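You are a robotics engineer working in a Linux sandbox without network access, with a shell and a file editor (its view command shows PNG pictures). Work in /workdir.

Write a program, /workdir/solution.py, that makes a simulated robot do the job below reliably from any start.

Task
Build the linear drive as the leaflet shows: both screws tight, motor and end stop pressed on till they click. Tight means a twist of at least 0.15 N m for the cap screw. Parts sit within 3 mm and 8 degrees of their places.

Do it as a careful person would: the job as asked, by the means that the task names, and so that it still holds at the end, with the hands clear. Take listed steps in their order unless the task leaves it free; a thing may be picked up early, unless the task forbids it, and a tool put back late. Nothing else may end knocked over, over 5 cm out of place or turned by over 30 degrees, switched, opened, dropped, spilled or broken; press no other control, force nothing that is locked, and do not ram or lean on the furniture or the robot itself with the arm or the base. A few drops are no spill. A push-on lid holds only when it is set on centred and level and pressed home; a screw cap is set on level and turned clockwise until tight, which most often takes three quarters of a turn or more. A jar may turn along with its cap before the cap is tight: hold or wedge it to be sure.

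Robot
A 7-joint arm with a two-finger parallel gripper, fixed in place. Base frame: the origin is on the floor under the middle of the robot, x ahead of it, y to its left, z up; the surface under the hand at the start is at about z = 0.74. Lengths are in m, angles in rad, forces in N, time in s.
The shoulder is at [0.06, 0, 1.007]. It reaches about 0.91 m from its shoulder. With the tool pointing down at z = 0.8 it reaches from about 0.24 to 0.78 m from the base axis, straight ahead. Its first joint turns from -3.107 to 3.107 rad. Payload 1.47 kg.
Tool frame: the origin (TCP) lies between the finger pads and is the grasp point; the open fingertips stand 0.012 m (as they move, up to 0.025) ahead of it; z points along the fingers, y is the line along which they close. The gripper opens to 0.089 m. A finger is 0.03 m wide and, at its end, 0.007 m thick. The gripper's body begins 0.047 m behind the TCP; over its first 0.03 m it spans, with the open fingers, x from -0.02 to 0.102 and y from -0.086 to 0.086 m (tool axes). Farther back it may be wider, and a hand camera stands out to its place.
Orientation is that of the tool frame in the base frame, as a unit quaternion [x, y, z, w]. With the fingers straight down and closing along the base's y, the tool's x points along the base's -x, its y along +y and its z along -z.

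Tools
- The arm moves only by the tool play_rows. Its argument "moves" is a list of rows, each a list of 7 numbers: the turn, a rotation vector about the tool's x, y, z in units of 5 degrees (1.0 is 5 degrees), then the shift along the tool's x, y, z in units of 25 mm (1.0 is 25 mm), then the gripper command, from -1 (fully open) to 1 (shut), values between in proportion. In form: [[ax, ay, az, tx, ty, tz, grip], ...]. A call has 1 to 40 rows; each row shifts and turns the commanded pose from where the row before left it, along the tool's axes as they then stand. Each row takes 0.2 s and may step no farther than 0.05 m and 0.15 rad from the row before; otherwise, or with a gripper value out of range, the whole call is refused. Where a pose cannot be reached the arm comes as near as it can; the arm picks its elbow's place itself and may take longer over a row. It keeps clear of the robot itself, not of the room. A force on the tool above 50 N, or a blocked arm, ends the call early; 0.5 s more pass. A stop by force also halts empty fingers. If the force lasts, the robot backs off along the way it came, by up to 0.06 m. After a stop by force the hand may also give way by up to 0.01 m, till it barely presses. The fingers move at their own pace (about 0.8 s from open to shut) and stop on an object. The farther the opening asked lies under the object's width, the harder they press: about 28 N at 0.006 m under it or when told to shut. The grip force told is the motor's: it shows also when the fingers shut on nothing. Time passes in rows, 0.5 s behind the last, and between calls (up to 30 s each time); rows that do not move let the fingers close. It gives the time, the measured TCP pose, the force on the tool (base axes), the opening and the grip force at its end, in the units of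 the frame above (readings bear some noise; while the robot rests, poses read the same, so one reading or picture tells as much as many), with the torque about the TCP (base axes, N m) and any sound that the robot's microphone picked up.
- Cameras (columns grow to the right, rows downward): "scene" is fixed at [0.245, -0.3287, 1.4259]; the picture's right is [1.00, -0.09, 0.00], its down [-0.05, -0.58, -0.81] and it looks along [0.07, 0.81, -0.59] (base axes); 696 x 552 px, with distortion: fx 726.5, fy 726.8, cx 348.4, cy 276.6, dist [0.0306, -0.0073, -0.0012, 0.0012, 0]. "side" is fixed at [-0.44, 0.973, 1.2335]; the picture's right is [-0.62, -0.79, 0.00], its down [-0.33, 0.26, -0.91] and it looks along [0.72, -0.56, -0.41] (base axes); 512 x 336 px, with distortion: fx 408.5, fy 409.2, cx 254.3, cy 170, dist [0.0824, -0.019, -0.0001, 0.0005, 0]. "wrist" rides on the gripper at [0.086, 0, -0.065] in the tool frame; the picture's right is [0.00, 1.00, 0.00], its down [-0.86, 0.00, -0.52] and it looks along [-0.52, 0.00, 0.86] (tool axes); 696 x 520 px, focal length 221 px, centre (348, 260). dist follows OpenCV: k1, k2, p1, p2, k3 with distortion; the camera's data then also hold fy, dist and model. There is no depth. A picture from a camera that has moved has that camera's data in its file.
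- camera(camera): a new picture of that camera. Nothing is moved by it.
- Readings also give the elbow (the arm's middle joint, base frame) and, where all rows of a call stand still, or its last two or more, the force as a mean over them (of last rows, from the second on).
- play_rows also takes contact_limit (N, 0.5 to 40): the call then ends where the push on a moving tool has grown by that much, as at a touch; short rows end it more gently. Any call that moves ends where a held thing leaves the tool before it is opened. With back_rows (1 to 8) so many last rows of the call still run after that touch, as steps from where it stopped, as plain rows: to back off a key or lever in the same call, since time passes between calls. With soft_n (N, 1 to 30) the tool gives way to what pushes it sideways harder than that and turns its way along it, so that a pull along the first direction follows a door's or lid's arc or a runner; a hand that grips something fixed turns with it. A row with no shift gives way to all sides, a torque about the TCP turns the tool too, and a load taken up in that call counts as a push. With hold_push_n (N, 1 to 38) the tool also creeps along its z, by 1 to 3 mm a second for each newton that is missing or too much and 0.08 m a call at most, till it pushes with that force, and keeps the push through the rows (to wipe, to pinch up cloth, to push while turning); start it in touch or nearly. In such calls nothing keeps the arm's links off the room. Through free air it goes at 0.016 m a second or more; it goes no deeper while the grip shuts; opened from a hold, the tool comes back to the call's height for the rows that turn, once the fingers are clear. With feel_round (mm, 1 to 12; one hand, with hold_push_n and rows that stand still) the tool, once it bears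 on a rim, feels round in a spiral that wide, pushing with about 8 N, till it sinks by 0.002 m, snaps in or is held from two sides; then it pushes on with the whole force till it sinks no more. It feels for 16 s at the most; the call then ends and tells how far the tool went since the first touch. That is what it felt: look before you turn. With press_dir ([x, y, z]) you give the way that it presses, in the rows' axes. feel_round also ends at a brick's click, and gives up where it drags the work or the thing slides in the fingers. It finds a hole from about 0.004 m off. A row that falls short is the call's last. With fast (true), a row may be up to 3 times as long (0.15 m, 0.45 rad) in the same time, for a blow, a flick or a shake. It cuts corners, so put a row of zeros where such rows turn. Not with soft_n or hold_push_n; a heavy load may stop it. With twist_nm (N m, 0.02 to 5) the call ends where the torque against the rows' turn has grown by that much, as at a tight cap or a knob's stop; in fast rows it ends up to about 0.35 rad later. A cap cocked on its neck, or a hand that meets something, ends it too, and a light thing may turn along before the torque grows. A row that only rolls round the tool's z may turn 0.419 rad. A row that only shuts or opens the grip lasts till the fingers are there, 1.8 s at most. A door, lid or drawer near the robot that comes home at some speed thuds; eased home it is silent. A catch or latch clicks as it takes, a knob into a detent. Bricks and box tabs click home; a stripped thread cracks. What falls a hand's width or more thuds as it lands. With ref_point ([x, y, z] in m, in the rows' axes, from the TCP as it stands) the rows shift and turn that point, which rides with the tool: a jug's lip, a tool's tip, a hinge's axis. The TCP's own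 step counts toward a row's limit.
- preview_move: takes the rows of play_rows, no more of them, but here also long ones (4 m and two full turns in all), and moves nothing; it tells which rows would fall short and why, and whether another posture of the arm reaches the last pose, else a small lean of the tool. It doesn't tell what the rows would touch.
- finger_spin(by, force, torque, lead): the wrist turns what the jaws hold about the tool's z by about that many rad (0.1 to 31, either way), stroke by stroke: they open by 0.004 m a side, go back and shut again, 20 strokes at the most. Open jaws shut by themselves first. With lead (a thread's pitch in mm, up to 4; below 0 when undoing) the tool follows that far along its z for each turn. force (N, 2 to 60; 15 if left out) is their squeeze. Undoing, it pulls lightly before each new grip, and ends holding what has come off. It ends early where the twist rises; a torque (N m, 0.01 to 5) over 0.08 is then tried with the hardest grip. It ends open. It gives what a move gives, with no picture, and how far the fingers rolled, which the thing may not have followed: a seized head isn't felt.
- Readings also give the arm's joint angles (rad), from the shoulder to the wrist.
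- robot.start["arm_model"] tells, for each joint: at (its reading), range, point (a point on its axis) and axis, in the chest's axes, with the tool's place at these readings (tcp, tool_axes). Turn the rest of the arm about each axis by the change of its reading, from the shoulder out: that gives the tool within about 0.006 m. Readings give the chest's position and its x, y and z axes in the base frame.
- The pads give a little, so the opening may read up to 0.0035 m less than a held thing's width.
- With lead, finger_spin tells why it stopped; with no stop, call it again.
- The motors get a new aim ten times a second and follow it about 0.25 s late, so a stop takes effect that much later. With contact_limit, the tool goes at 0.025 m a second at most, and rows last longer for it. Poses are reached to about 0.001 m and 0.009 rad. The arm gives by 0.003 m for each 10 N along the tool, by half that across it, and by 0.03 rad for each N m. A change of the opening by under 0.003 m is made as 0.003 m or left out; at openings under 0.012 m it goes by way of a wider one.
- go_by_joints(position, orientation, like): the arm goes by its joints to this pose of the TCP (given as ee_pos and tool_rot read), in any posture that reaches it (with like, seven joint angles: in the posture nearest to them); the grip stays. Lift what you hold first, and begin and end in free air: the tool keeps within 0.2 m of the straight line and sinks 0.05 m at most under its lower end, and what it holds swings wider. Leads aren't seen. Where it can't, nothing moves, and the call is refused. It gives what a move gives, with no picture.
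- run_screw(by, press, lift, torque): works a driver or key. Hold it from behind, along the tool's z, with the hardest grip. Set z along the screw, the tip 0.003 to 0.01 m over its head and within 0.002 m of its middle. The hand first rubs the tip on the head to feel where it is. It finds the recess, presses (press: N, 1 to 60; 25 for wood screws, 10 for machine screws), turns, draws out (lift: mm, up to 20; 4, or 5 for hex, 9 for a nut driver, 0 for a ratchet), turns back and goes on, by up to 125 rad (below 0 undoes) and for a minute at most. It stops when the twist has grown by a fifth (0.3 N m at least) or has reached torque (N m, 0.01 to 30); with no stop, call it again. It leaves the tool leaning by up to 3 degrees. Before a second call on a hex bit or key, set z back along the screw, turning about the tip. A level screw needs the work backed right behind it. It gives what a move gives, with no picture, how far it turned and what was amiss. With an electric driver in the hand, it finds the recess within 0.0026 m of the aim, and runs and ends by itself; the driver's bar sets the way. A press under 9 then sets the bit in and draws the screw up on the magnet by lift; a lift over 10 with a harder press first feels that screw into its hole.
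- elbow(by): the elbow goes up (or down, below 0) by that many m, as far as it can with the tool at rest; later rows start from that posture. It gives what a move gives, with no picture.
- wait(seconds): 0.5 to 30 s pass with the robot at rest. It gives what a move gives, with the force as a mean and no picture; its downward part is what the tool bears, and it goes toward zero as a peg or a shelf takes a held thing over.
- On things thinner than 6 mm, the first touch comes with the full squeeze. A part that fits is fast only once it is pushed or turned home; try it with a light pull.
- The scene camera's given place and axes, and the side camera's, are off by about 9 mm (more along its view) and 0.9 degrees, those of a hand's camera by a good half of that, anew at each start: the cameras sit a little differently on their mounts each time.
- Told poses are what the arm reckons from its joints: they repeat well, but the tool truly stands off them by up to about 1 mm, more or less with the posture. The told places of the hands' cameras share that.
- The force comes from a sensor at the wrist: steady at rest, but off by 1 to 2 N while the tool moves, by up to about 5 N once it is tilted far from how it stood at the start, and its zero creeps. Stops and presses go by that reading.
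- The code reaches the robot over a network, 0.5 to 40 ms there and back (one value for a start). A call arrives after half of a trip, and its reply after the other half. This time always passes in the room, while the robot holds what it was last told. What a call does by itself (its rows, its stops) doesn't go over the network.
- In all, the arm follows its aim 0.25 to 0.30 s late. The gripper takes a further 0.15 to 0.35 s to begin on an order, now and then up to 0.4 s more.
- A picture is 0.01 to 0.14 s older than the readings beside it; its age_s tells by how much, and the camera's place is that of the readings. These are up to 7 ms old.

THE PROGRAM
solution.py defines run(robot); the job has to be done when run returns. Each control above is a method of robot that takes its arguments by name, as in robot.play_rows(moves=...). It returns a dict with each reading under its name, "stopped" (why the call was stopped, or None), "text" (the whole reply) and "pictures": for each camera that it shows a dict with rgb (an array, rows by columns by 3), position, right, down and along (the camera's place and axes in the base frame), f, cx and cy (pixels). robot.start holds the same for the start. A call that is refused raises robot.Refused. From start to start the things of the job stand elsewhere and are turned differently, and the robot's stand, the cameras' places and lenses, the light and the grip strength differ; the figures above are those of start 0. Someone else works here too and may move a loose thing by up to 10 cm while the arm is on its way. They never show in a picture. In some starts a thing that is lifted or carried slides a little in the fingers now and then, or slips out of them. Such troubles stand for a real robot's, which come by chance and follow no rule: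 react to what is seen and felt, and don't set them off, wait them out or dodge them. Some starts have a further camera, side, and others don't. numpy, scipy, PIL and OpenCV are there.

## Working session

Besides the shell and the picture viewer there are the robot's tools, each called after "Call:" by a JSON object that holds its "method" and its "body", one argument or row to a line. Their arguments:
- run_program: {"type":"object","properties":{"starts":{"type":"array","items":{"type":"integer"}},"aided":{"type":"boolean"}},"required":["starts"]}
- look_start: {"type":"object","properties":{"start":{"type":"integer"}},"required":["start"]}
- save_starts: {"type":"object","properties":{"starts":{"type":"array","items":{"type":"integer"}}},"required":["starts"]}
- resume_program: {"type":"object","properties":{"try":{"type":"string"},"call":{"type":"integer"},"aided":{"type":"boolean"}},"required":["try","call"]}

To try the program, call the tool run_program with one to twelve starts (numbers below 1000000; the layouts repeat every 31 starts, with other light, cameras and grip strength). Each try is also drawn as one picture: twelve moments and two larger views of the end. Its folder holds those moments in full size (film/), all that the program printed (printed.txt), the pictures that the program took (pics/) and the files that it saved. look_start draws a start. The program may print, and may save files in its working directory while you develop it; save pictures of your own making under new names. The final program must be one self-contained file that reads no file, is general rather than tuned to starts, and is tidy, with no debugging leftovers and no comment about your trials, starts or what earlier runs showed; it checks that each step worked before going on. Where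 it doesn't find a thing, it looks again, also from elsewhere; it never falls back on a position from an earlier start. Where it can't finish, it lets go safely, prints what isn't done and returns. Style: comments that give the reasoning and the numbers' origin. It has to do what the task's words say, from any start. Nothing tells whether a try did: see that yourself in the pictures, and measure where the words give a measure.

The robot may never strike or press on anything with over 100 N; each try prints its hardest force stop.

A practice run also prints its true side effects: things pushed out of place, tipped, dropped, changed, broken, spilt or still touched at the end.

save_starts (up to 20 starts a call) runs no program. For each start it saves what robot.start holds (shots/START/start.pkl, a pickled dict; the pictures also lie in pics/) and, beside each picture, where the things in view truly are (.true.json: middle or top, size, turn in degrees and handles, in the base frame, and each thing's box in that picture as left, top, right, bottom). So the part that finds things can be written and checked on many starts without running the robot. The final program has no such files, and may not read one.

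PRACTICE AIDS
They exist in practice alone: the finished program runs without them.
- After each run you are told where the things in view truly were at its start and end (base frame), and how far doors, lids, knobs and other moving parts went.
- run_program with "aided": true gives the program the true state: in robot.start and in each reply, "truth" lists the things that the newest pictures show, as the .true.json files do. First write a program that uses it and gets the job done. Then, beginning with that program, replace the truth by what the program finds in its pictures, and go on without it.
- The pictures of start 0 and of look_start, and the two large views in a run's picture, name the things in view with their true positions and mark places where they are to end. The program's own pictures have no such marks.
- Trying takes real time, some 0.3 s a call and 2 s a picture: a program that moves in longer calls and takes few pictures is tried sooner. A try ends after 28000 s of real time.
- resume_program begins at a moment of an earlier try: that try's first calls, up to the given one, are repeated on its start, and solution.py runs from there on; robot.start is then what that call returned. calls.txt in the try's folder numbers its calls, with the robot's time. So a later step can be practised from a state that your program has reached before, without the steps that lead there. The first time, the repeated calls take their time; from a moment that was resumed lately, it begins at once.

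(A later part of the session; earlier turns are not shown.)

```bash
cd /workdir && cat src/d_vision.py
```

```text
# ---------------------------------------------------------------- pictures

# Colours as logarithms against the green bench, which takes out the light's colour and the exposure:
# red over green, blue over green, brightness.
COLOURS = {"bench": (0, 0, 0), "shade": (0.02, 0.01, -0.3), "light": (0.17, 0.11, 0.2), "grey": (0.17, 0.13, -0.3),
           "dark": (0.17, 0.13, -0.85), "dark in green light": (0.02, 0.03, -0.85), "blue": (-0.45, 0.63, -0.55),
           "pale blue": (-0.15, 0.45, -0.45), "green": (-0.5, -0.22, -0.3), "red": (0.96, 0.07, -0.67),
           "orange": (0.7, -0.22, -0.2), "yellow": (0.36, -0.85, 0.12), "brass": (0.42, -0.48, -0.3),
           "dull brass": (0.17, -0.22, -0.55)}
HIDDEN, EXPLAINED = len(COLOURS), len(COLOURS) + 1              # labels of pixels that tell nothing
# How well each colour suits a paint, from 0 to 1: metal glints and mirrors the bench, and paint is darker in shade.
LOOKS = {"steel": {"light": 1, "grey": 1, "dark": 1, "dark in green light": 1, "shade": 0.25},
         "light": {"light": 1, "grey": 1}, "dark": {"dark": 1, "dark in green light": 1, "grey": 0.4, "shade": 0.25},
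         "brass": {"brass": 1, "yellow": 1, "dull brass": 1, "light": 0.5, "grey": 0.4},
         "yellow": {"yellow": 1, "brass": 0.9, "dull brass": 0.6}, "orange": {"orange": 1, "red": 0.8},
         "red": {"red": 1, "orange": 0.6}, "blue": {"blue": 1, "pale blue": 1}, "green": {"green": 1},
         "print": dict.fromkeys(list(COLOURS)[2:], 1)}


def looks(paint):
    return np.array([LOOKS[paint].get(colour, 0) for colour in COLOURS] + [0, 0])


def camera_pose(picture):
    return pose(picture["position"], turn_of(np.c_[picture["right"], picture["down"], picture["along"]]))


class Shot:
    """A picture with the pose of its camera (x right, y down, z along), which is carrier times mount."""

    def __init__(self, picture, carrier, mount, hand=()):
        self.carrier, self.mount, self.hand = carrier, mount, list(hand)
        self.focal, self.centre = picture["f"], np.array([picture["cx"], picture["cy"]])
        self.image = cv2.GaussianBlur(picture["rgb"].astype(np.float32), (0, 0), 0.6)
        self.bounds = np.array(self.image.shape[1::-1]) - 1

    @property
    def camera(self):
        return self.carrier @ self.mount

    def project(self, points, camera=None):
        local = apply(inv(self.camera if camera is None else camera), points)
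        return local[..., :2] / np.maximum(local[..., 2:], 5 * MM) * self.focal + self.centre

    def mask(self, things, margin, paint=None):
        """The pixels that these things cover, or their parts of one paint, and so many pixels round them."""
        covered = np.zeros(self.image.shape[:2], np.uint8)
        solids = [(apply(thing.pose, hull), its) for thing in things
                  for hull, its in zip(thing.shape.hulls, thing.shape.paints)]
        for points, its in sorted(solids, key=lambda solid: round(solid[0][:, 2].max(), 3)):    # high ones hide low
            points = points[apply(inv(self.camera), points)[:, 2] > 8 * MM]
            if len(points):
                corners = cv2.convexHull(np.int32(self.project(points).round()))
                cv2.fillConvexPoly(covered, corners, int(paint in (None, its)))
        return cv2.dilate(covered, np.ones((2 * margin + 1,) * 2)) > 0

    def labels(self):
        """For each pixel the number of the nearest of the COLOURS; HIDDEN on the hand and the picture's border."""
        red, green, blue = np.log(self.image + 8).transpose(2, 0, 1)
        colour = np.stack([red - green, blue - green, green], -1)
        greenness = -colour[..., 0] - colour[..., 1]
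        bench = colour[(greenness > 0.2) & (greenness < 0.6)]
        colour = (colour - np.median(bench if len(bench) else colour.reshape(-1, 3), 0)) * [1, 1, 0.25]
        known = np.array(list(COLOURS.values())) * [1, 1, 0.25]
        labels = np.argmax(colour @ known.T - (known ** 2).sum(1) / 2, -1).astype(np.uint8)
        labels[self.mask(self.hand, 4)] = labels[[0, -1]] = labels[:, [0, -1]] = HIDDEN
        return labels

    def unexplained(self, shape, things):
        """The labels, but EXPLAINED where a colour of this shape may just as well come from a known thing."""
        labels, own = self.labels.copy(), np.max([looks(paint) for paint in shape.paints], 0)
        for paint in {paint for thing in things for paint in thing.shape.paints}:
            shared = (own > 0.3) & (looks(paint) > 0.3)
            if shared.any():
                labels[self.mask(things, 8 if paint == "print" else 1, paint) & shared[self.labels]] = EXPLAINED
        return labels

    def look_up(self, points, image=None):
        """The labels where these points lie in the picture, or the values of another image there."""
        x, y = np.moveaxis(np.int32(np.clip(self.project(points) + 0.5, 0, self.bounds)), -1, 0)
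        return (self.labels if image is None else image)[y, x]

    def sees(self, points, things):
        """Which of the points lie in the picture with nothing before them."""
        pixels = self.project(points)
        seen = ((pixels > 6) & (pixels < self.bounds - 6)).all(1)
        steps = 0.003 * 1.12 ** np.arange(50)                    # shares of the way to the camera, fine at first
        sight = points[seen, None] + steps[:, None] * (self.camera[:3, 3] - points[seen, None])
        sight = sight.reshape(-1, 3)
        hidden = (distance(things, sight, MM) < -0.02 * MM) | (distance(self.hand, sight, 2 * MM) < MM)
        seen[seen] = ~hidden.reshape(-1, len(steps)).any(1)
        return seen

    def slopes(self, pixels, normals, offsets):
        """How sharply the colour changes across each edge point, at these offsets along its normal."""
        spots = pixels[:, None] + offsets[:, None] * normals[:, None]
        change = 0
        for along in (-0.8, 0.0, 0.8):
            for across in (-0.6, 0.6):
                where = np.float32(spots + (across * normals + along * normals[:, ::-1] * [1, -1])[:, None])
                change = change + np.sign(across) * cv2.remap(self.image, where, None, cv2.INTER_CUBIC)
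        return norm(change, axis=2) / 3


class Edges:
    """The edge points of a thing that one shot shows, and where in the picture they are found."""

    def __init__(self, shot, thing, others):
        self.shot = shot
        points, along = thing.shape.edges(apply(inv(thing.pose), shot.camera[:3, 3]))
        seen = shot.sees(apply(thing.pose, points), [thing, *others])
        self.points, self.along = points[seen], along[seen]
        self.normals = self.lay(thing.pose)[1]

    def lay(self, where):
        pixels = self.shot.project(apply(where, self.points))
        along = self.shot.project(apply(where, self.points + 0.1 * MM * self.along)) - pixels
        return pixels, unit(along)[:, ::-1] * [1, -1]

    def measure(self, where, reach):
        """Look for the sharpest change within reach pixels across each point; near ones are preferred."""
        pixels, self.normals = self.lay(where)
        offsets = np.arange(-reach, reach + 0.01, 0.25)
        slopes = self.shot.slopes(pixels, self.normals, offsets)
        tops = (slopes[:, 1:-1] >= slopes[:, :-2]) & (slopes[:, 1:-1] >= slopes[:, 2:])
        best = np.argmax(tops * slopes[:, 1:-1] * np.exp(-(offsets[1:-1] / reach) ** 2), 1)
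        rows = np.arange(len(best))
        before, top, after = (slopes[rows, best + k] for k in range(3))
        self.offsets = offsets[best + 1] + 0.125 * (before - after) / np.minimum(before - 2 * top + after, -1e-3)
        self.weights = tops[rows, best] * np.clip((top - 5) / 15, 0, 1)      # grain alone gives slopes up to 5
        self.found = pixels + np.clip(self.offsets, -reach, reach)[:, None] * self.normals

    def misses(self, where, mount=None):
        camera = None if mount is None else self.shot.carrier @ mount
        return ((self.shot.project(apply(where, self.points), camera) - self.found) * self.normals).sum(1) * self.weights

    def scores(self, places):
        """For a stack of poses, how much edge of the right direction lies under the points."""
        pixels = np.float32(self.shot.project(apply(places, self.points)))
        normals = np.float32(self.normals)
        ahead, behind = (cv2.remap(self.shot.image, pixels + k * normals, None, cv2.INTER_LINEAR) for k in (1, -1))
        return np.tanh(norm(ahead - behind, axis=2) / 40).sum(1)


class Likeness(Edges):
    """The edges of a held thing just where the hand's camera showed them, so that errors of the shape cancel."""

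    def __init__(self, shot, thing, others):
        super().__init__(shot, thing, others)
        self.swings = np.zeros(1) if thing.name == "key" else np.arange(-20, 21) * MM / 2
        if len(self.points):
            self.measure(thing.pose, 2.5)
            back, clear = inv(thing.pose) @ shot.camera, self.weights > 0.1
            depth = apply(inv(back), self.points)[:, 2:]
            self.points = apply(back, np.c_[(self.found - shot.centre) / shot.focal * depth, depth])[clear]
            self.along, self.normals = self.along[clear], self.normals[clear]

    def follow(self, hold, shot):
        """The thing's pose in the hand now, if it has clearly slid or swung from hold by up to 1 cm; else hold.

        One picture hardly shows a move along the line of sight, so only what weight can do is allowed for. A swing
        of the key doesn't show, as its handle hides its shaft.
        """
        if len(self.points) < 10:
            return hold
        self.shot, across = shot, shot.carrier[:3, 1]
        up = unit(UP - across * across[2])
        pivot = pose(apply(shot.carrier, (0, 0, 0.015)), turn_of(np.c_[up, np.cross(across, up), across]))
        lever = max(norm(apply(hold, self.points), axis=1).max(), 0.04)
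        by = grid(np.arange(-40, 21) * MM / 4, [0], [0], [0], [0], self.swings / lever)
        poses = pivot @ pose(by[:, :3], by[:, 3:]) @ inv(pivot) @ shot.carrier @ hold
        far = abs(by[:, 0]) + abs(by[:, 5]) * lever
        scores = self.scores(poses) / len(self.points) - 6 * far - 4 * abs(by[:, 5]) * lever
        return inv(shot.carrier) @ poses[scores.argmax()] if scores.max() > scores[far < 0.6 * MM].max() + 0.05 else hold


def grid(*spans):
    return np.stack(np.meshgrid(*spans, indexing="ij"), -1).reshape(-1, len(spans))


def fit(thing, shots, others=(), slide=0.0, turn=0.0, free=(1, 1, 0, 0, 0, 1), pivot=None):
    """Move a thing till its edges lie on the pictures' edges. Tells the share of them that do, and their number.

    free names the shifts and turns to adjust, in the frame pivot (else the base's axes at the thing's middle).
    First the thing is tried on a grid: up to slide along that frame's x and y, and up to turn about its z.
    """
    pivot = pose(thing.middle) if pivot is None else pivot
    free = np.array(free, bool)

    def moved(by):
        return pivot @ pose(by[..., :3], by[..., 3:]) @ inv(pivot) @ start

    def edges():
        return [e for e in (Edges(shot, thing, others) for shot in shots) if len(e.points) > 5]

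    start = thing.pose
    seen = edges()
    if seen and slide:
        pixel = min(norm(e.shot.camera[:3, 3] - thing.middle) / e.shot.focal for e in seen)
        shifts = np.linspace(-slide, slide, 2 * int(np.ceil(slide / pixel / 1.2)) + 1)
        tries = []
        for angle in np.linspace(-turn, turn, 2 * int(np.ceil(turn * thing.shape.size / pixel / 3)) + 1):
            places = moved(grid(shifts, shifts, [0], [0], [0], [angle]))
            score = sum(e.scores(places) for e in seen)
            tries.append((score.max(), places[score.argmax()]))
        thing.pose = start = max(tries, key=lambda pair: pair[0])[1]
        seen = edges()
    if not seen:
        return 0.0, 0

    def misses(values):
        by[free] = values * np.repeat([MM, 2 * MM / thing.shape.size], 3)[free]
        where = moved(by)
        return np.concatenate([e.misses(where) for e in seen] + [values / 10])

    by, values = np.zeros(6), np.zeros(free.sum())
    for reach in (2.5, 2, 1.5, 1.5):
        for e in seen:
            e.measure(thing.pose, reach)
        values = least_squares(misses, values, loss="cauchy", f_scale=reach / 4, max_nfev=8).x
        misses(values)
        thing.pose = moved(by)
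    on_edge = np.concatenate([e.weights * (abs(e.offsets) < 0.8) for e in seen])
    return on_edge.mean(), len(on_edge)


def calibrate(housing, shots, others, slide):
    """Find the camera's true mount: the one with which all shots show the housing in the same place."""
    seen = []
    for shot in shots:
        alone = Thing("housing", housing.pose)
        share, count = fit(alone, [shot], others, slide, slide * 3, free=(1, 1, 1, 0, 0, 1))
        if share > 0.45 and count > 120:
            seen.append(Edges(shot, alone, others))
            seen[-1].measure(alone.pose, 1.5)
    if len(seen) < 4:
        raise Trouble("too few pictures show the housing")
    start, mount = housing.pose, shots[0].mount

    def moved(x):
        return start @ pose([*x[:2] * MM, 0], UP * x[2] * MM), mount @ pose(x[3:6] * MM, x[6:] * MM)

    def misses(x):
        where, mounted = moved(x)
        return np.concatenate([e.misses(where, mounted) for e in seen] + [x / 10])

    values = np.zeros(9)
    for scale in (3, 0.5, 0.4, 0.4):
        values = least_squares(misses, values, loss="cauchy", f_scale=scale).x
        housing.pose, found = moved(values)
        for shot in shots:
            shot.mount = found
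        for e in seen:
            e.measure(housing.pose, 1.5)
    return found


def seam(shot, centre):
    """How far the seam of the closed half nuts is turned from the x axis of their frame; 0 if it doesn't show."""
    angles = np.arange(-40, 40.1, 0.5) * DEG
    side = np.sign(apply(inv(centre), shot.camera[:3, 3])[0])
    wall = apply(centre, (14.9 * side * heading(angles)[:, None] + np.outer(np.arange(3, 22), UP)) * MM)
    red = cv2.remap(shot.image[..., 0], np.float32(shot.project(wall)), None, cv2.INTER_LINEAR)
    line = abs(2 * red[5:-5] - red[:-10] - red[10:]).mean(1)    # a hairline, dark or bright, on a smooth wall
    likely = line * np.exp(-(angles[5:-5] / 0.3) ** 2)          # farther out, it is rather a glint
    return angles[5 + np.argmax(likely)] if likely.max() > 2.5 * np.median(line) else 0.0


# ---------------------------------------------------------------- finding things

SURE = 1.15                         # a score that chance matches don't reach
REVERSIBLE = ("black bearing", "orange bearing", "ring")


@functools.cache
def swatches(shape, sight):
    """Spots on a shape and beside it as seen from a direction, and what each label there says for or against it."""
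    gap = np.clip(shape.width / 8, 1.5 * MM, 8 * MM)
    ray = np.linspace(-1, 1, 41)[:, None] * shape.size * unit(np.array(sight))

    def some(points, offsets, clear):
        points = points[np.random.default_rng(0).permutation(len(points))[:200]]
        room = shape.distance((points[:, None] + offsets).reshape(-1, 3)).reshape(len(points), -1).min(1)
        return points[room > clear][:40]

    on, beside = some(shape.skin(gap, -0.5 * MM), ray[22:], -MM), some(shape.skin(gap, 1.5 * gap), ray, gap)
    paints = np.array([looks(paint) for paint in shape.paint(on)])
    votes = np.vstack([(paints - 0.5) / len(on), np.tile(0.5 - (paints > 0.5).any(0), (len(beside), 1)) / len(beside)])
    votes[:, HIDDEN:] = 0
    votes[len(on):, EXPLAINED] = 0.4 / len(beside)
    return np.vstack([on, beside]), votes


def period_of(thing):
    return thing.shape.period if abs(thing.pose[2, 2]) > 0.999 else 2 * np.pi


def stances(name, tilts=(0,)):
    """The ways a thing is turned when it is tipped by one of these angles."""
    found = []
    for tilt in tilts:
        thing = Thing(name, pose(turn=(tilt * DEG, 0, 0)))
        step = min(20 * DEG, 1.5 * thing.shape.width / thing.shape.size)
        found += [upright((0, 0, 0), yaw) @ thing.pose for yaw in np.arange(0, period_of(thing) + 1e-6, step)]
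    return found


def tumbles(name):
    """All the ways a thing may be turned after a fall: its z points everywhere, and it is spun about that."""
    shape = SHAPES[name]
    step = 22.5 * DEG if shape.size < 0.1 else np.clip(shape.width / shape.size, 9 * DEG, 15 * DEG)
    spins = upright((0, 0, 0), np.arange(0, shape.period, 30 * DEG) if shape.period > 1 else [0])
    return [tool_pose((0, 0, 0), yaw, np.pi - tilt) @ spin for tilt in np.arange(0, np.pi + 0.01, step)
            for yaw in np.linspace(0, 2 * np.pi, int(2 * np.pi * np.sin(tilt) / step) + 1, endpoint=False)
            for spin in spins]


def overlaps(thing, others):
    points = apply(thing.pose, thing.shape.skin(thing.shape.width / 5, -0.5 * MM))
    return (distance(others, points, MM) < -MM).mean() > 0.15 or any(
        other.name == thing.name and norm(other.middle - thing.middle) < 0.01 for other in others)


def settle(thing, shots, others, slide=4 * MM, spin=False):
    """Fit a roughly placed thing to the three nearest shots that show it. With spin, every yaw is tried."""
    shape, period = thing.shape, period_of(thing)
    shots = [s for s in shots if (s.look_up(apply(thing.pose, shape.hulls[0])) != HIDDEN).mean() > 0.4]
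    shots = sorted(shots, key=lambda shot: norm(shot.camera[:3, 3] - thing.middle))[:3]
    tries = []
    for yaw in np.arange(0, period, np.pi if shape.size > 0.1 else np.pi / 6) if spin and period else (0,):
        trial = Thing(thing.name, upright(thing.middle, yaw) @ pose(-thing.middle) @ thing.pose)
        share, count = fit(trial, shots, others, slide, min(period / 2, 15 * DEG), free=(1, 1, 0, 0, 0, period > 0))
        tries.append((share * count / (count + 10), trial.pose))
    share, thing.pose = max(tries, key=lambda pair: pair[0])
    return share


def bench_top(shots, centre):
    """The corners of the bench top: the hull of the widest patch of its plane that most shots show in its colour."""
    span = np.arange(-0.8, 0.8, 0.008)
    places = grid(span, span, [0]) + [*centre[:2], TABLE]
    labels = np.array([shot.look_up(places) for shot in shots])
    green = np.uint8((labels == 0).sum(0) > 0.6 * (labels != HIDDEN).sum(0)).reshape(len(span), -1)
    patches = cv2.connectedComponents(cv2.morphologyEx(green, cv2.MORPH_OPEN, np.ones((3, 3))))[1].ravel()
    return ConvexHull(places[patches == np.argmax(np.bincount(patches)[1:]) + 1, :2])


def inside(top, places):
    """How far places lie within the bench top's edge."""
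    return -(places[..., :2] @ top.equations[:, :2].T + top.equations[:, 2]).max(-1)


class Search:
    """Looks for a thing within radius of a centre, in some shots, among the known things and on the bench top."""

    def __init__(self, name, shots, others, centre, radius, top=None):
        self.name, self.shape, self.shots, self.others = name, SHAPES[name], shots, others
        self.centre, self.radius, self.top = np.array(centre), radius, top
        self.labels = [shot.unexplained(self.shape, others) for shot in shots]
        self.relief = np.full((900, 900), TABLE)                # what a thing may rest on, in cells of 2.5 mm
        for other in others:
            if other.shape.high[2] < 0.09:
                points = apply(other.pose, other.shape.skin(2 * MM, -0.3 * MM))
                np.maximum.at(self.relief, self.cells(points), points[:, 2] + 0.3 * MM)

    def cells(self, points):
        return tuple(np.moveaxis(np.int32(np.clip((points - self.centre)[..., :2] / (2.5 * MM) + 450, 0, 899)), -1, 0))

    def rested(self, turn, places):
        """The thing turned like this with its middle over each place, let down till it touches."""
        turn = turn @ pose(-self.shape.middle)
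        points = apply(turn, self.shape.skin(self.shape.width / 4, -MM))
        height = (self.relief[self.cells(places[:, None] + points)] - points[:, 2]).max(1) + MM
        height = np.maximum(height, TABLE - apply(turn, np.vstack(self.shape.hulls))[:, 2].min())
        return shifted(turn, np.c_[places[:, :2], height])

    def colours(self, poses, weights=None):
        """How well the colours fit at a stack of like poses, up to 1: its paint on it, none of its paints round it."""
        total, weight = 0, 0.1
        for i, (shot, labels) in enumerate(zip(self.shots, self.labels)):
            away = shot.camera[:3, 3] - apply(poses, self.shape.middle[None])[:, 0]
            sight = (unit(away.mean(0)) if self.radius < 0.1 else UP) @ poses[0, :3, :3]
            points, votes = swatches(self.shape, tuple(np.round(sight * 2.5) + 0.0))
            labels = shot.look_up(apply(poses, points), labels)
            share = (labels != HIDDEN).mean(1) ** 4 * 0.3 / norm(away, axis=1) * (1 if weights is None else weights[i])
            total, weight = total + votes[np.arange(len(points)), labels].sum(1) * share, weight + share
        return total / weight

    def places(self):
        """Places worth trying, and for each how much every shot's word counts: little if something stands before it.

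        They are where the shots show much of the thing's paint that nothing else accounts for, but not only that.
        """
        shape, step = self.shape, np.clip(self.shape.width / 7, 2.5 * MM, 0.012)
        span = np.arange(-self.radius, self.radius, step)
        places = grid(span, span, [0])
        places = places[norm(places, axis=1) < self.radius] + self.centre
        places = places[inside(self.top, places) > 0] if self.top else places
        places[:, 2] = self.relief[self.cells(places)] + min(shape.width / 2, shape.middle[2])
        if len(places) > 400:
            own, votes, voters = np.max([looks(paint) for paint in shape.paints], 0) > 0.5, 0, 0.1
            for shot, labels in zip(self.shots, self.labels):
                size = int(0.8 * shape.width * shot.focal / (shot.camera[2, 3] - TABLE)) + 1
                near, wide = (shot.look_up(places, cv2.blur(np.float32(own[labels]), (k, k))) for k in (size, 4 * size))
                seen = shot.look_up(places) != HIDDEN
                votes, voters = votes + seen * near * (1.2 - wide), voters + seen
            best = np.argsort(-votes / (voters + 0.5))[:1500]
            places = places[best[votes[best] > 0.3 * np.median(votes[best[:30]])]]
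        return places, np.array([0.15 + 0.85 * shot.sees(places, self.others) for shot in self.shots])

    def guesses(self, turns, count, apart):
        """The likeliest poses by colour alone, the best first; their axes lie that far apart somewhere."""
        places, weights = self.places()
        found, chosen = [], []
        for turn in turns if len(places) else ():
            poses = self.rested(turn, places)
            scores = self.colours(poses, weights)
            found += [(scores[i], poses[i]) for i in np.argsort(-scores)[:3000 // len(turns) + 1]]
        ends = np.array([[0, 0, self.shape.low[2]], [0, 0, self.shape.high[2]]])
        for score, where in sorted(found, key=lambda pair: -pair[0])[:2000]:
            if len(chosen) == count or score < max(0.1, 0.55 * chosen[0][0] if chosen else 0):
                break
            gaps = [norm(apply(where, ends) - apply(other.pose, ends[::way]), axis=1).max()
                    for _, other in chosen for way in (1, -1)]
            if min(gaps, default=1) > apart and not overlaps(Thing(self.name, where), self.others):
                chosen.append((score, Thing(self.name, where)))
        return chosen

    def roughly(self, turns=None):
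        """Matches with the thing upright or in one of these stances, the best first; colours and edges score 1 each."""
        found, size = [], self.shape.size
        for colour, thing in self.guesses(turns or stances(self.name), 6, np.clip(size, 0.02, 0.05)):
            plate = 0.1 < size < 0.3 and thing.upright          # colours don't tell its two ends apart
            share = settle(thing, self.shots, self.others, max(4 * MM, size / 12), plate)
            if not overlaps(thing, self.others):
                found.append((colour + share, thing))
        return sorted(found, key=lambda pair: -pair[0])

    def polish(self, thing):
        """Shake a guess, keep the shakes that fit colours and edges best, and so on; then lay it on the edges."""
        shape, dice, start = self.shape, np.random.default_rng(0), thing.pose @ pose(self.shape.middle)
        shift = np.clip(shape.width / 12, 1.5 * MM, 4 * MM) + (shape.high - shape.low - shape.width).clip(0) / 12
        mean, spread = np.zeros(6), np.diag(np.r_[shift, np.full(3, 7 * DEG)] ** 2)
        for _ in range(14 if shape.size > 0.1 else 6):
            edges = [e for e in (Edges(shot, thing, self.others) for shot in self.shots) if len(e.points) > 5]
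            shakes = np.vstack([mean, dice.multivariate_normal(mean, spread, 300)])
            poses = start @ pose(shakes[:, :3], shakes[:, 3:]) @ pose(-shape.middle)
            scores = self.colours(poses) + sum(e.scores(poses) / len(e.points) for e in edges) / len(self.shots)
            sunk = np.maximum(TABLE - MM - apply(poses, np.vstack(shape.hulls))[..., 2].min(1), 0)
            best = shakes[np.argsort(30 * sunk - scores)[:20]]
            mean, spread = best.mean(0), 0.25 * spread + 0.75 * (best - mean).T @ (best - mean) / 20
            thing.pose = start @ pose(mean[:3], mean[3:]) @ pose(-shape.middle)
        return fit(thing, self.shots, self.others, free=(1,) * 6)

    def judge(self, thing, share, count):
        """A fit's rank and its score. Of two like fits, the one that accounts for more edges ranks higher."""
        score = share + self.colours(thing.pose[None])[0]
        possible = thing.bottom > TABLE - 4 * MM and not overlaps(thing, self.others)
        return (score + 0.3 * np.log1p(share * count)) * possible, score * possible, thing

    def closely(self, hint):
        """The best match in near shots and its score, however the thing is turned; hint is a pose that it may have."""
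        shape, found = self.shape, []
        for where in [hint] + [t.pose for _, t in self.guesses(tumbles(self.name), 8, shape.width / 4)]:
            for thing in Thing(self.name, where), Thing(self.name, where @ shape.flip):
                found.append(self.judge(thing, *self.polish(thing)))
        rank, score, thing = max(found, key=lambda match: match[0])
        if self.name in REVERSIBLE and thing.pose[2, 2] < 0 or self.name == "spindle" and self.wrong_end(thing):
            thing.pose = thing.pose @ shape.flip
        if abs(thing.pose[2, 2]) > 0.96:                        # nearly level is level, unless it lies on something
            level = pose(thing.middle, np.cross(thing.pose[:3, 2], UP) * np.sign(thing.pose[2, 2]))
            level = Thing(self.name, level @ pose(-thing.middle) @ thing.pose)
            level = self.judge(level, *fit(level, self.shots, self.others, free=(1, 1, 1, 0, 0, shape.period > 0)))
            even = np.ptp(self.relief[self.cells(apply(thing.pose, shape.hulls[0]))]) < MM
            if level[0] > rank - (0.3 if even or abs(thing.pose[2, 2]) > 0.997 else 0.04):
                _, score, thing = level
        ground = self.rested(pose(turn=turn_of(thing.pose)), thing.middle[None])[0]
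        near = abs(ground[2, 3] - thing.pose[2, 3]) < 2.5 * MM
        thing.pose = ground if near else shifted(thing.pose, UP * max(TABLE - thing.bottom, 0))
        return score, thing

    def wrong_end(self, spindle):
        """The spindle's ends have much the same outline, but only the upper one shows the thread's stripes."""
        axis = apply(spindle.pose, np.outer(np.r_[15:58, 122:165] * MM, UP))
        stripes = sum(abs(np.diff(shot.look_up(axis, shot.image)[:, 1].reshape(2, -1))).clip(0, 30).sum(1)
                      for shot in self.shots if (shot.look_up(axis) != HIDDEN).all())
        return np.any(stripes) and stripes[0] > 1.3 * stripes[1]
```

```bash
cd /workdir && cat t47.py build.py x2.py | head -220; nproc; free -g
```

```text
from mock import *
ST={'black bearing':[(0,0),(90,0)],'orange bearing':[(0,0),(90,0)],'ring':[(0,0),(90,0)],'gear':[(0,0),(180,0),(152,0)],'pinion':[(0,0),(180,0),(130,0),(90,0)],'spindle':[(89,0)],
 'cover':[(0,0)],'screw':[(0,0),(75,0),(89,0),(180,0)],'key':[(90,90),(98,0),(94,90)],'half nut':[(0,0),(180,0),(90,0),(90,180)],'carriage':[(0,0),(180,0),(90,0),(90,25)],'motor':[(90,0)],'end stop':[(0,0),(90,0),(180,0)]}
rng=np.random.default_rng(int(sys.argv[1]));rmin,rmax,gap=eval(sys.argv[4])
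for name in sys.argv[2].split(','):
 for tl,spin in (eval(sys.argv[5]) if len(sys.argv)>5 else ST[name]):
  for k in range(int(sys.argv[3])):
    n=int(rng.integers(31));j=world(n);t=[x for x in j.things if x.name==name][0]
    for _ in range(5000):
        p=apply(j.housing.pose,(rng.uniform(-.42,.42),rng.uniform(-.24,.25),0));yaw=rng.uniform(0,6.28)
        t.pose=pose(p)@upright((0,0,0),yaw)@pose(turn=(0,(tl+rng.normal()*1.5*(tl%180>0))*DEG,0))@upright((0,0,0),spin*DEG)@pose(-t.shape.middle);t.pose=shifted(t.pose,UP*(TABLE-t.bottom))
        d=distance(j.others(t),apply(t.pose,t.shape.skin(.003)),.2).min()
        if 0<d<gap and rmin<norm(p[:2]-j.arm.pivots[0][:2])<rmax and apply(inv(j.the('leaflet').pose),p)[1]<0: break
    near=min(j.others(t),key=lambda o:distance([o],apply(t.pose,t.shape.skin(.003)),.2).min()).name
    t0=time.time();out=[];sol.print=lambda *a:out.append('['+a[0][14:]+']');ok=0
    try:
        for i in range(6):
            j.shift(t)
            if name=='half nut' and abs(t.pose[2,1])>.9: t.pose=t.pose@upright((0,0,0),np.pi/2*np.sign(-t.pose[2,1]));t.pose=shifted(t.pose,UP*(TABLE-t.bottom))
            if t in j.strayed: j.look_again(t)
            out.append('%.0f'%(tilt_of(t.pose)/DEG))
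            if tilt_of(t.pose)<.1: ok=1;break
    except (Trouble,Stuck) as e: out.append(str(e))
    print('ok  ' if ok else 'FAIL',name,tl,spin,'L%d r %.2f'%(n,norm(p[:2]-j.arm.pivots[0][:2])),'rel %4.0f'%(wrap(yaw-j.arm.bearing(p))/DEG),'%s %.0f'%(near,d*1e3),*j.out,*out,'%.0fs'%(time.time()-t0),flush=True)
import sys,glob
src=''.join(open(f).read() for f in sorted(glob.glob('/workdir/src/*.py')))
open('/workdir/sol.py','w').write(src)
extra=''.join(open('/workdir/'+f).read() for f in sys.argv[1:])
open('/workdir/solution.py','w').write(src+('\n\n'+extra if extra else ''))
# ---- dev logging
import traceback as _tb
_N={'small black ball bearing':'black bearing','white gear wheel':'gear','brass pinion':'pinion','short threaded spindle':'spindle','blue housing cover':'cover','large orange ball bearing':'orange bearing','red buffer ring':'ring','bronze half nut':'half nut','green nut carriage':'carriage','cap screw':'screw','yellow end stop':'end stop','black motor':'motor','gear housing':'housing','tee handled hex key':'key'}
def _err(job,name,where,t=None):
    seen=getattr(job.robot,'seen',None) or []
    c=[t for t in seen if _N.get(t['name'])==name]
    if not c: return '(unseen)'
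    sh=SHAPES[name];m=apply(where,{'housing':(0,0,.0299)}.get(name,sh.middle))
    t=min(c,key=lambda t:norm(t['centre']-m));d=(m-t['centre'])*1e3
    dy=np.degrees(wrap(yaw_of(where)-np.radians(t['yaw']),sh.period)) if sh.period else 0
    return '(%.1f %.1f %.1f|%.0f tilt %.0f/%s)'%(*d,dy,np.degrees(tilt_of(where)),t.get('tilt'))
def _T(job): return '%d %.0fs'%(job.robot.n,job.robot.last['time_s'])
def _wrap(cls,name,after=None,before=None):
    f=getattr(cls,name)
    def g(s,*a,**k):
        if before: before(s,*a,**k)
        try: r=f(s,*a,**k)
        except (Trouble,Stuck) as e:
            if not getattr(e,'logged',0): log('   !!',_T(s) if hasattr(s,'robot') else '',name,repr(e));e.logged=1
            raise
        if after: after(s,r,*a,**k)
        return r
    setattr(cls,name,g)
_fit0=fit;_lastfit=[0,0]
def fit(*a,**k):
    r=_fit0(*a,**k);_lastfit[:]=r;return r
_settle0=settle;_lastsettle=[0]
def settle(*a,**k):
    _lastsettle[0]=_settle0(*a,**k);return _lastsettle[0]
_wrap(Search,'roughly',lambda s,r,*a:s.radius<.5 or not r or r[0][0]<SURE and 1 and log('   rough',s.name,[(round(float(a),2),t.middle.round(3).tolist()) for a,t in r[:3]]))
_wrap(Search,'closely',lambda s,r,*a:log('   closely',s.name,'%.2f'%r[0],r[1].middle))
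def _b_install(s,name,*a,**k): s.robot.tag=name;log(_T(s),'INSTALL',name)
_wrap(Work,'install',before=_b_install)
def _lean(w): return np.degrees(np.arcsin(w[2,0]))
def _b_pick(s,t,way):
    w=t.pose@way.tool;log(' ',_T(s),'pick',t.name,t.middle,'w %.0f lean %.0f cost %.1f'%(way.width*1e3,_lean(w),way.cost))
_wrap(Bench,'pick',lambda s,r,t,*a,**k:log('   picked w %.4f F %.0f err'%(s.arm.width,s.arm.reply['finger_force']),_err(s,t.name,t.pose),'share %.2f'%_lastsettle[0]),_b_pick)
def _b_ch(s): s._h=s.hold
def _a_ch(s,r):
    d=s.hold@inv(s._h);log('   ',_T(s),'hold err',_err(s,s.held.name,s.arm.pose@s.hold),'' if np.allclose(d,np.eye(4)) else 'SLID %s %.1f'%((s.hold-s._h)[:3,3]*1e3,turn_of(d)[1]/DEG))
_wrap(Bench,'check_hold',_a_ch,_b_ch)
_wrap(Work,'insert',lambda s,r,seat,p:log('   ',_T(s),'inserted h %.1f'%(1e3*((s.arm.pose@s.hold)[2,3]-seat.goals[p,2,3])),'lean %.0f'%_lean(s.arm.pose),'guide',_err(s,s.guide.name,s.guide.pose)))
def _b_la(s,t): log('  ',_T(s),'LOOK AGAIN',t.name,t.middle,'lastfit %.2f %d'%tuple(_lastfit),_err(s,t.name,t.pose))
_wrap(Work,'look_again',lambda s,r,t:log('  ',_T(s),'found',t.name,t.middle,_err(s,t.name,t.pose)),_b_la)
_wrap(Work,'inspect',lambda s,r,t,seat,*a:log('    inspect',r,'%.2f'%_lastfit[0],'seat',_err(s,t.name,seat.goals[np.argmin(abs(yaw_of(inv(seat.goals)@t.pose)))])))
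_wrap(Job,'measure_gear',lambda s,r,g,*a:log('    gear',_err(s,'gear',g.pose)))
_wrap(Job,'measure_spindle',lambda s,r:log('    spindle',_err(s,'spindle',pose(s.the('spindle').pose[:3,3],np.cross(UP,s.lean)))))
_wrap(Work,'shift',before=lambda s,t,*a:log('  SHIFT',t.name))
_wrap(Work,'clear_way',before=lambda s,t,*a:log('  CLEAR WAY',t.name))
_wrap(Work,'put_aside',before=lambda s:log('  PUT ASIDE',s.held.name))
_wrap(Job,'press_on',lambda s,r,*a:log('    click',s.arm.heard.split()))
_seam0=seam
def seam(*a):
    r=_seam0(*a);log('    seam %.1f'%(r/DEG),[t['yaw'] for t in _R[0].seen or [] if 'half' in t['name']],'housing %.0f'%(yaw_of(a[1])/DEG));return r
_R=[0]
_wrap(Job,'squeeze',lambda s,r,*a:log('    squeeze',r[0]))
_wrap(Job,'tighten',lambda s,r,t,h:log('   ',_T(s),'tight',_err(s,'screw',t.pose)))
_wrap(Job,'orange_bearing',lambda s,r:log('    patted',_err(s,'orange bearing',s.the('orange bearing').pose)))
_wrap(Bench,'travel');_wrap(Work,'place');_wrap(Work,'persist')
_play0=Arm.play
def _play(s,rows,**o):
    if 'press_dir' in o:
        a=s.pose;r=_play0(s,rows,**o);log('      RUB' if len(rows)>20 else '      press',o['hold_push_n'],((s.pose-a)[:3,3]*1e3).round(1),s.force,s.reply.get('heard'),r);return r
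    if 'twist_nm' not in o: return _play0(s,rows,**o)
    a=s.pose;r=_play0(s,rows,**o);t=o['ref_point']
    log('      stroke',s.robot.n,len(rows),'from',(apply(a,t)*1e3).round(1),'to',(apply(s.pose,t)*1e3).round(1),'yaw %.0f'%(yaw_of(inv(a)@s.pose)/DEG),'T',s.reply['ft_torque'][2],s.reply.get('heard') or '',(r or '')[:40]);return r
Arm.play=_play
_note0=Arm.note
def _note(s,reply):
    if 'turned' in reply: log('      screw:',reply['stopped'],'turned %.1f z %.4f w %.4f'%(reply['turned'] or 0,reply['ee_pos'][2],reply['gripper_width']))
    return _note0(s,reply)
Arm.note=_note
def _a_survey(s,r):
    log(_T(s),'surveyed; mount',(inv(s.told_mount)@s.mount)[:3,3]*1e3,turn_of(inv(s.told_mount)@s.mount)/DEG)
    s.robot.seen=list(s.robot.all.values())
    log('   ',*[t.name[:4]+_err(s,t.name,t.pose).split('|')[0] for t in s.things if t.name in _N.values()])
_wrap(Job,'survey',_a_survey)
_shoot0=Bench.shoot
def _shoot(s,picture=None):
    n=len(s.strayed);r=_shoot0(s,picture)
    for t in getattr(s.robot,'seen',None) or []: s.robot.all[(t['name'],tuple(t['centre']))]=t
    for t in s.strayed[n:]: log('    STRAYED',t.name,_err(s,t.name,t.pose))
    return r
Bench.shoot=_shoot
if globals().get('SKIP_TIGHTEN'): Job.tighten=lambda s,screw,h:None
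import glob as _gl
def _dump(j,step):
    ix=lambda t:j.things.index(t) if t in j.things else None
    st=dict(step=step,n=j.robot.n,time=j.robot.last['time_s'],ee=list(j.robot.last['ee_pos']),things=[(t.name,t.pose,t.fixed,t.checked) for t in j.things],housing=ix(j.housing),guide=ix(j.guide),built=[ix(t) for t in j.built],
        strayed=[ix(t) for t in j.strayed],plain={k:getattr(j,k) for k in('mount','told_mount','top','floor','lean')},arm={k:getattr(j.arm,k) for k in('opening',)},start={k:v for k,v in j.robot.start.items() if k in('arm_model','chest position')},last=j.robot.last)
    _pk.dump(st,open('state_%d.pkl'%j.robot.n,'wb'));log('STEP',j.robot.n,step)
def _find_state(r):
    if not r.start['time_s']: return None
    for f in sorted(_gl.glob('/workdir/runs/*/state_*.pkl'),reverse=True):
        st=_pk.load(open(f,'rb'))
        if abs(st['time']-r.start['time_s'])<(3 if globals().get('LOOSE_MATCH') else 1.0) and norm(np.array(st['ee'])-r.start['ee_pos'])<4e-4 and f.split('/')[-2].split('start')[1].split('_')[0]==_os.getcwd().split('start')[1].split('_')[0]: log('resumed',f);return st
    raise SystemExit('no state %s %s'%(r.start['time_s'],r.start['ee_pos']))
_init0=Job.__init__
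def _init(j,r):
    j.st=st=_find_state(r)
    if st:
        r.n=st['n'];r.start={**st['last'],**st['start'],**r.start};r.last=r.start
        if 'wrist' not in (r.start.get('pictures') or {}): r.start['pictures']={'wrist':dict(position=[0,0,0],right=[1,0,0],down=[0,1,0],along=[0,0,1])}
    _init0(j,r)
    if st:
        j.things=[]
        for n,p,f,c in st['things']: j.add(Thing(n,p),f).checked=c
        j.housing,j.guide=j.things[st['housing']],j.things[st['guide']];j.built=[j.things[i] for i in st['built']];j.strayed=[j.things[i] for i in st['strayed']]
        j.__dict__.update(st['plain']);j.arm.__dict__.update(st['arm'])
Job.__init__=_init
_steps0=Job.steps
def _steps(j):
    out={};S=_steps0(j);names=list(S)
    def mk(n):
        def f():
            if j.housing: _dump(j,n)
            if n==globals().get('STOP_AT'): raise SystemExit
            try: return S[n]()
            except Exception as e:
                if not isinstance(e,(Trouble,Stuck)): log(_tb.format_exc())
                else: log('STUCK',repr(e))
                raise
        return f
    return {n:mk(n) for n in names[names.index(j.st['step']) if j.st else 0:]}
Job.steps=_steps
_run0=run
def run(robot):
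    r=_R[0]=Rec(robot);r.all={};r.seen=None
    try: _run0(r)
    except SystemExit as e: print('exit',e)
    except Exception: log(_tb.format_exc());print(_tb.format_exc()[-300:])
    import resource
    log('END',r.n,r.last['time_s'],'cpu %.0f'%_tm.process_time(),'MB',resource.getrusage(0).ru_maxrss//1024)
2
               total        used        free      shared  buff/cache   available
Mem:               3           0           3           0           0           3
Swap:              0           0           0
```

```bash
cd /workdir && python build.py && export OMP_NUM_THREADS=1 OPENBLAS_NUM_THREADS=1 && (timeout 540 python t47.py 11 "motor,key,spindle,end stop" 3 "0.3,0.78,0.2" > mc1.txt 2>&1 &) ; timeout 540 python t47.py 12 "gear,pinion,carriage,ring" 2 "0.3,0.78,0.2" > mc2.txt 2>&1; cat mc1.txt mc2.txt | cut -c1-220
```

```text
ok   motor 90 0 L4 r 0.47 rel   37 key stand 73 >moto:2.7 0 6s
ok   motor 90 0 L3 r 0.41 rel -112 end stop 14 >moto:1.1 0 24s
ok   motor 90 0 L29 r 0.41 rel    4 nest 7 >moto:1.5 0 15s
ok   key 90 90 L3 r 0.50 rel    3 key stand 15 >key:1.8 0 2s
ok   key 90 90 L13 r 0.73 rel -101 cover 88 >key:1.4 >key:1.0 92 0 24s
ok   key 90 90 L10 r 0.33 rel  -21 screw 9 >key:3.6 0 2s
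ok   key 98 0 L2 r 0.55 rel  -47 ring 13 >key:1.5 0 7s
ok   key 98 0 L18 r 0.32 rel  -99 key stand 104 >key:0.9 0 2s
ok   key 98 0 L21 r 0.59 rel -149 gear 103 >key:0.9 0 7s
ok   key 94 90 L2 r 0.73 rel  -55 cover 6 >key:1.6 >key:1.0 92 0 34s
ok   key 94 90 L16 r 0.46 rel  -31 half nut 2 >key:1.8 >key:1.0 95 0 12s
ok   key 94 90 L12 r 0.48 rel   27 black bearing 15 >key:2.4 0 6s
ok   spindle 89 0 L3 r 0.50 rel  110 gear 17 >spin:0.9 0 9s
ok   spindle 89 0 L28 r 0.67 rel   -4 key stand 30 >spin:1.0 >spin:1.0 90 0 41s
ok   spindle 89 0 L30 r 0.70 rel   79 motor 60 >spin:1.4 0 8s
ok   end stop 0 0 L21 r 0.63 rel  -67 spindle stand 46 >end :0.3 0 16s
ok   end stop 0 0 L3 r 0.68 rel  -97 spindle stand 6 >end :0.4 0 13s
ok   end stop 0 0 L24 r 0.49 rel  -55 motor 6 >end :1.1 0 33s
ok   end stop 90 0 L27 r 0.63 rel   68 ring 65 >end :2.0 0 23s
ok   end stop 90 0 L2 r 0.53 rel -130 ring 9 >end :0.9 0 27s
ok   end stop 90 0 L22 r 0.71 rel  127 gear 28 >end :1.7 0 8s
ok   end stop 180 0 L13 r 0.73 rel   43 cover 97 >end :0.5 >end :1.2 >end :1.2 180 90 0 33s
ok   end stop 180 0 L21 r 0.51 rel  102 gear 126 >end :1.1 >end :1.6 90 0 7s
ok   end stop 180 0 L18 r 0.52 rel  118 carriage 1 >end :1.3 >end :0.6 90 0 37s
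ok   gear 0 0 L18 r 0.41 rel   38 key stand 41 >gear:0.5 0 18s
ok   gear 0 0 L7 r 0.32 rel  170 end stop 34 >gear:0.5 0 17s
ok   gear 180 0 L22 r 0.60 rel -176 half nut 33 >gear:0.8 >gear:1.0 90 0 43s
ok   gear 180 0 L7 r 0.66 rel  138 nest 12 >gear:1.1 >gear:1.0 90 0 28s
ok   gear 152 0 L22 r 0.59 rel  -74 half nut 40 >gear:0.6 >gear:1.0 90 0 27s
ok   gear 152 0 L28 r 0.66 rel   -4 spindle stand 37 >gear:0.8 >gear:1.0 90 0 13s
ok   pinion 0 0 L1 r 0.65 rel -107 key stand 16 >pini:0.4 0 19s
ok   pinion 0 0 L5 r 0.59 rel  -91 gear 23 >pini:0.4 0 18s
ok   pinion 180 0 L20 r 0.42 rel -118 half nut 85 >pini:0.9 >pini:4.5 90 0 20s
ok   pinion 180 0 L23 r 0.54 rel  131 spindle stand 11 >pini:1.0 >pini:1.0 90 0 31s
ok   pinion 130 0 L15 r 0.41 rel  -15 key stand 26 >pini:0.6 >pini:1.1 90 0 13s
ok   pinion 130 0 L7 r 0.67 rel  -79 gear 7 >pini:0.9 >pini:1.0 90 0 25s
ok   pinion 90 0 L18 r 0.65 rel  111 end stop 66 >pini:1.0 0 2s
ok   pinion 90 0 L3 r 0.52 rel -171 gear 74 >pini:1.1 0 4s
ok   carriage 0 0 L11 r 0.55 rel   37 nest 28 >carr:0.1 0 17s
ok   carriage 0 0 L4 r 0.40 rel   76 pinion 70 >carr:0.2 0 18s
ok   carriage 180 0 L5 r 0.53 rel  -87 half nut 29 >carr:1.0 >carr:1.1 90 0 13s
ok   carriage 180 0 L1 r 0.73 rel   20 cover 15 >carr:1.1 >carr:1.0 90 0 25s
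ok   carriage 90 0 L3 r 0.62 rel  143 key stand 40 >carr:1.5 >carr:1.1 92 0 40s
ok   carriage 90 0 L29 r 0.65 rel  -20 screw 43 >carr:1.3 >carr:1.0 90 0 47s
ok   carriage 90 25 L10 r 0.52 rel -147 gear 3 >carr:1.3 0 39s
ok   carriage 90 25 L20 r 0.47 rel  -81 key stand 6 >carr:3.8 0 9s
ok   ring 0 0 L20 r 0.69 rel  -27 black bearing 6 >ring:0.9 0 12s
ok   ring 0 0 L2 r 0.69 rel  -99 spindle stand 43 >ring:0.6 0 11s
ok   ring 90 0 L11 r 0.65 rel   71 spindle stand 11 >ring:3.8 0 15s
ok   ring 90 0 L30 r 0.65 rel  138 gear 25 >ring:1.5 0 12s
```

```bash
cd /workdir && awk 'length>120 {print FILENAME":"FNR": "length": "$0}' src/*.py; python -m pyflakes sol.py 2>&1 | head; cat ed.py; cat mock.py | head -70; cat dev.py
```

```text
src/d_vision.py:138: 121:         return ((self.shot.project(apply(where, self.points), camera) - self.found) * self.normals).sum(1) * self.weights
src/d_vision.py:177: 121:         return inv(shot.carrier) @ poses[scores.argmax()] if scores.max() > scores[far < 0.6 * MM].max() + 0.05 else hold
src/e_bench.py:64: 121:                     dislikes.append(0.3 * (tilts ** 2).sum() + abs((now @ turned)[2, 1]) + 4 / contact[best] + abs(pull))
src/e_bench.py:83: 124:             found.append(Pinch(right - left, low, high, yaws=(0, 180), frame=frame @ pose((0, (left + right) / 2 * MM, 0))))
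src/e_bench.py:186: 122:                     found.append(((norm(np.diff(chain[:, :3, 3], axis=0), axis=1) * risk).sum() * (1 + 5 * drawn), chain))
src/e_bench.py:316: 121:         lift = next((h for h in np.arange(0.02, 0.2, 0.01) if distance(others, points + UP * h, 0.01).min() > 6 * MM), 0)
src/f_work.py:22: 123: SOCKETS = {"spindle": ("spindle stand", 0, 5, 42), "key": ("key stand", 0, 4, 40), "motor": ("spindle stand", 70, 7.5, 16)}
src/f_work.py:28: 121: NUDGES = [np.zeros(3)] + [r * MM * heading(a) for r, n in ((0.9, 5), (1.8, 7)) for a in np.arange(n) * 4 * np.pi / n + r]
src/f_work.py:197: 122:         """The cheapest way to take a thing to a seat with one of these Grips, or None; then adds to each place's cost."""
src/g_job.py:77: 127:         for score, leaflet in Search("leaflet", shots, self.things, apply(housing.pose, (0, 0.3, 0)), 0.3).roughly(facing)[:1]:
python3.13: No module named pyflakes
def sub(f,a,b):
    p='/workdir/src/'+f if not f.startswith('/') else f
    s=open(p).read();assert s.count(a)==1,(f,s.count(a),a[:60]);open(p,'w').write(s.replace(a,b))
# kinematic smoke test of the whole flow on true layouts (no pictures, no contacts)
from vz import *
import sol,sys,time,traceback
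class Fake:
    class Refused(Exception): pass
    def __init__(s,n): s.start=st.start(n)
class MArm(Arm):
    n=0
    def _go(s,T):
        j,c=s.solve(T[None],s.joints);s.joints=j[0];s.pose=T;s.n+=1
        if not np.isfinite(c[0]): s.bad=getattr(s,'bad',0)+1
    def play(s,rows,**o): s.heard+='snap ' if 'hold_push_n' in o else ''
    def line(s,T,step=0,**o): s._go(shifted(T,UP*.003) if o.get('contact_limit')==6 and step==MM else T)
    def jump(s,j): s.joints=j;s.pose=s.chain(j[None])[0][0];s.n+=1
    def grip(s,o): s.opening=o;s.width=max(o,s.next if o<.03 else 0)
    next=0
class L:
    def __init__(s,*a): pass
    def follow(s,h,shot): return h
class Sh: 
    def __init__(s,c): s.camera=c
class MJob(Job):
    def shoot(s,p=None): return Sh(s.arm.pose@s.mount)
    def pick(s,t,way):
        s.out.append('%s%s:%.1f'%('>' if s.sh else '',t.name[:4],way.cost));s.arm.next=way.width;Job.pick(s,t,way);s.arm.next=0
    def look_again(s,t):
        s.strayed.remove(t)
        if t.name in SQUAT and .1<tilt_of(t.pose)<.7: t.pose=upright([*t.middle[:2],TABLE])
        t.checked=True
    def inspect(s,*a): return True
    def tighten(s,screw,h): pass
    sh=0
    def shift(s,t,*a):
        s.sh+=1
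        try: Job.shift(s,t,*a)
        finally: s.sh-=1
    def squeeze(s,n):
        s.arm.next=.029;r=Job.squeeze(s,n);s.arm.next=0;return r
    def insert(s,seat,place): s.arm.line(shifted(seat.goals[place],UP*seat.short)@inv(s.hold))
    def measure_spindle(s): pass
sol.fit=lambda *a,**k:(1,200);sol.settle=lambda *a,**k:1;sol.Likeness=L;sol.seam=lambda *a:0
SCR=pickle.load(open('scr.pkl','rb'));LEAF=pickle.load(open('leaf.pkl','rb'))
for k,p in LEAF.items():
    if p[0,0]<0: LEAF[k]=p@pose((0,.153,0),(0,0,np.pi))
def world(n):
    j=MJob(Fake(n));j.arm=MArm(j.robot);j.out=[];T=st.truth(n);TT=true_things(T);H=true_H(TT);j.floor=TABLE
    j.housing=j.guide=j.add(Thing('housing',H),True);j.add(Thing('nest',H),True);j.built=[j.housing]
    for nm,p in (('spindle stand',(.16,.06,0)),('spindle',(.16,.06,.005)),('key stand',(.255,-.035,0)),('key',(.255,-.035,.004))): j.add(Thing(nm,H@pose(p)),'stand' in nm)
    j.add(Thing('leaflet',H@LEAF[n]),True)
    for t in TT:
        if t.name in LOOSE and not any(o.name==t.name and norm(o.middle-t.middle)<.005 for o in j.things):
            if t.t['tilt']>30:
                t.pose=pose(t.t['centre'])@upright((0,0,0),np.radians(t.t['yaw']))@pose(turn=(0,np.radians(t.t['tilt']),0))@pose(-t.shape.middle);t.pose=shifted(t.pose,UP*(TABLE-t.bottom))
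            if t.t['tilt']>30 and n in SCR: t.pose=SCR[n]
            j.add(t)
    for name in LOOSE:
        if sum(t.name==name for t in j.things)<LOOSE.count(name): j.out.append('(no %s)'%name);j.add(Thing(name,H@pose((-.05-.06*len(j.out),-.2,0))))
    j.top=ConvexHull(apply(H,grid([-.64,.64],[-.26,.44],[0]))[:,:2])
    return j
if __name__=='__main__':
  for n in eval(sys.argv[1]):
    j=world(n);t0=time.time();sol.print=lambda *a:j.out.append('['+a[0][14:]+']')
    try:
        for name,step in list(j.steps().items())[1:]: step()
    except (Stuck,Trouble) as e: j.out.append('STUCK '+name+str(e))
    except Exception: j.out.append(traceback.format_exc())
    print(n,*[o for o in dict.fromkeys(j.out) if not(o[-4]==':' and o[0]!='>' and float(o[-3:])<2)],'| %.0fs'%(time.time()-t0),getattr(j.arm,'bad',''),flush=True)
def why(j,tools,opening,skip=(),rise=.05):
    q,c=j.arm.solve(tools);pts,berth=j.outline(opening)
    for T,qq,cc in zip(tools,q,c):
# ---- dev wrapper (appended by build.py)
import os as _os, pickle as _pk, time as _tm, builtins as _bi
_LOG = open('log.txt', 'w') if 'runs' in _os.getcwd() else None
np.set_printoptions(precision=4, suppress=True, linewidth=200)
def log(*a):
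    _bi.print(*a, file=_LOG, flush=True)
class Rec:
    def __init__(s, r):
        s.r = r; s.start = r.start; s.Refused = r.Refused; s.n = 0; s.last = r.start; s.f = open('rec.pkl', 'wb'); s.tag = ''; s.truth = {}
        _pk.dump(dict(n=0, name='start', kw={}, out={k: v for k, v in r.start.items() if k != 'pictures'}), s.f)
    def __getattr__(s, name):
        def call(**kw):
            t = _tm.time()
            try: out = getattr(s.r, name)(**kw)
            except s.r.Refused as e:
                log('   !! REFUSED', name, np.round(kw.get('position', 0), 3), np.round(kw.get('like', 0), 2), 'from', s.last['joint angles'], str(e)[:300])
                if globals().get('STOP_REFUSED'): raise SystemExit
                raise
            s.n += 1
            o = {k: v for k, v in out.items() if k != 'pictures'}
            o['pictures'] = {c: {k: v for k, v in p.items() if k != 'rgb'} for c, p in (out.get('pictures') or {}).items()}
            if name == 'camera': s.seen = out.get('truth')
            else: s.last = o; o.pop('truth', None)
            _pk.dump(dict(n=s.n, name=name, kw=kw, out=o, real=_tm.time() - t, tag=s.tag, last=s.last), s.f); s.f.flush()
            return out
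        return call
```

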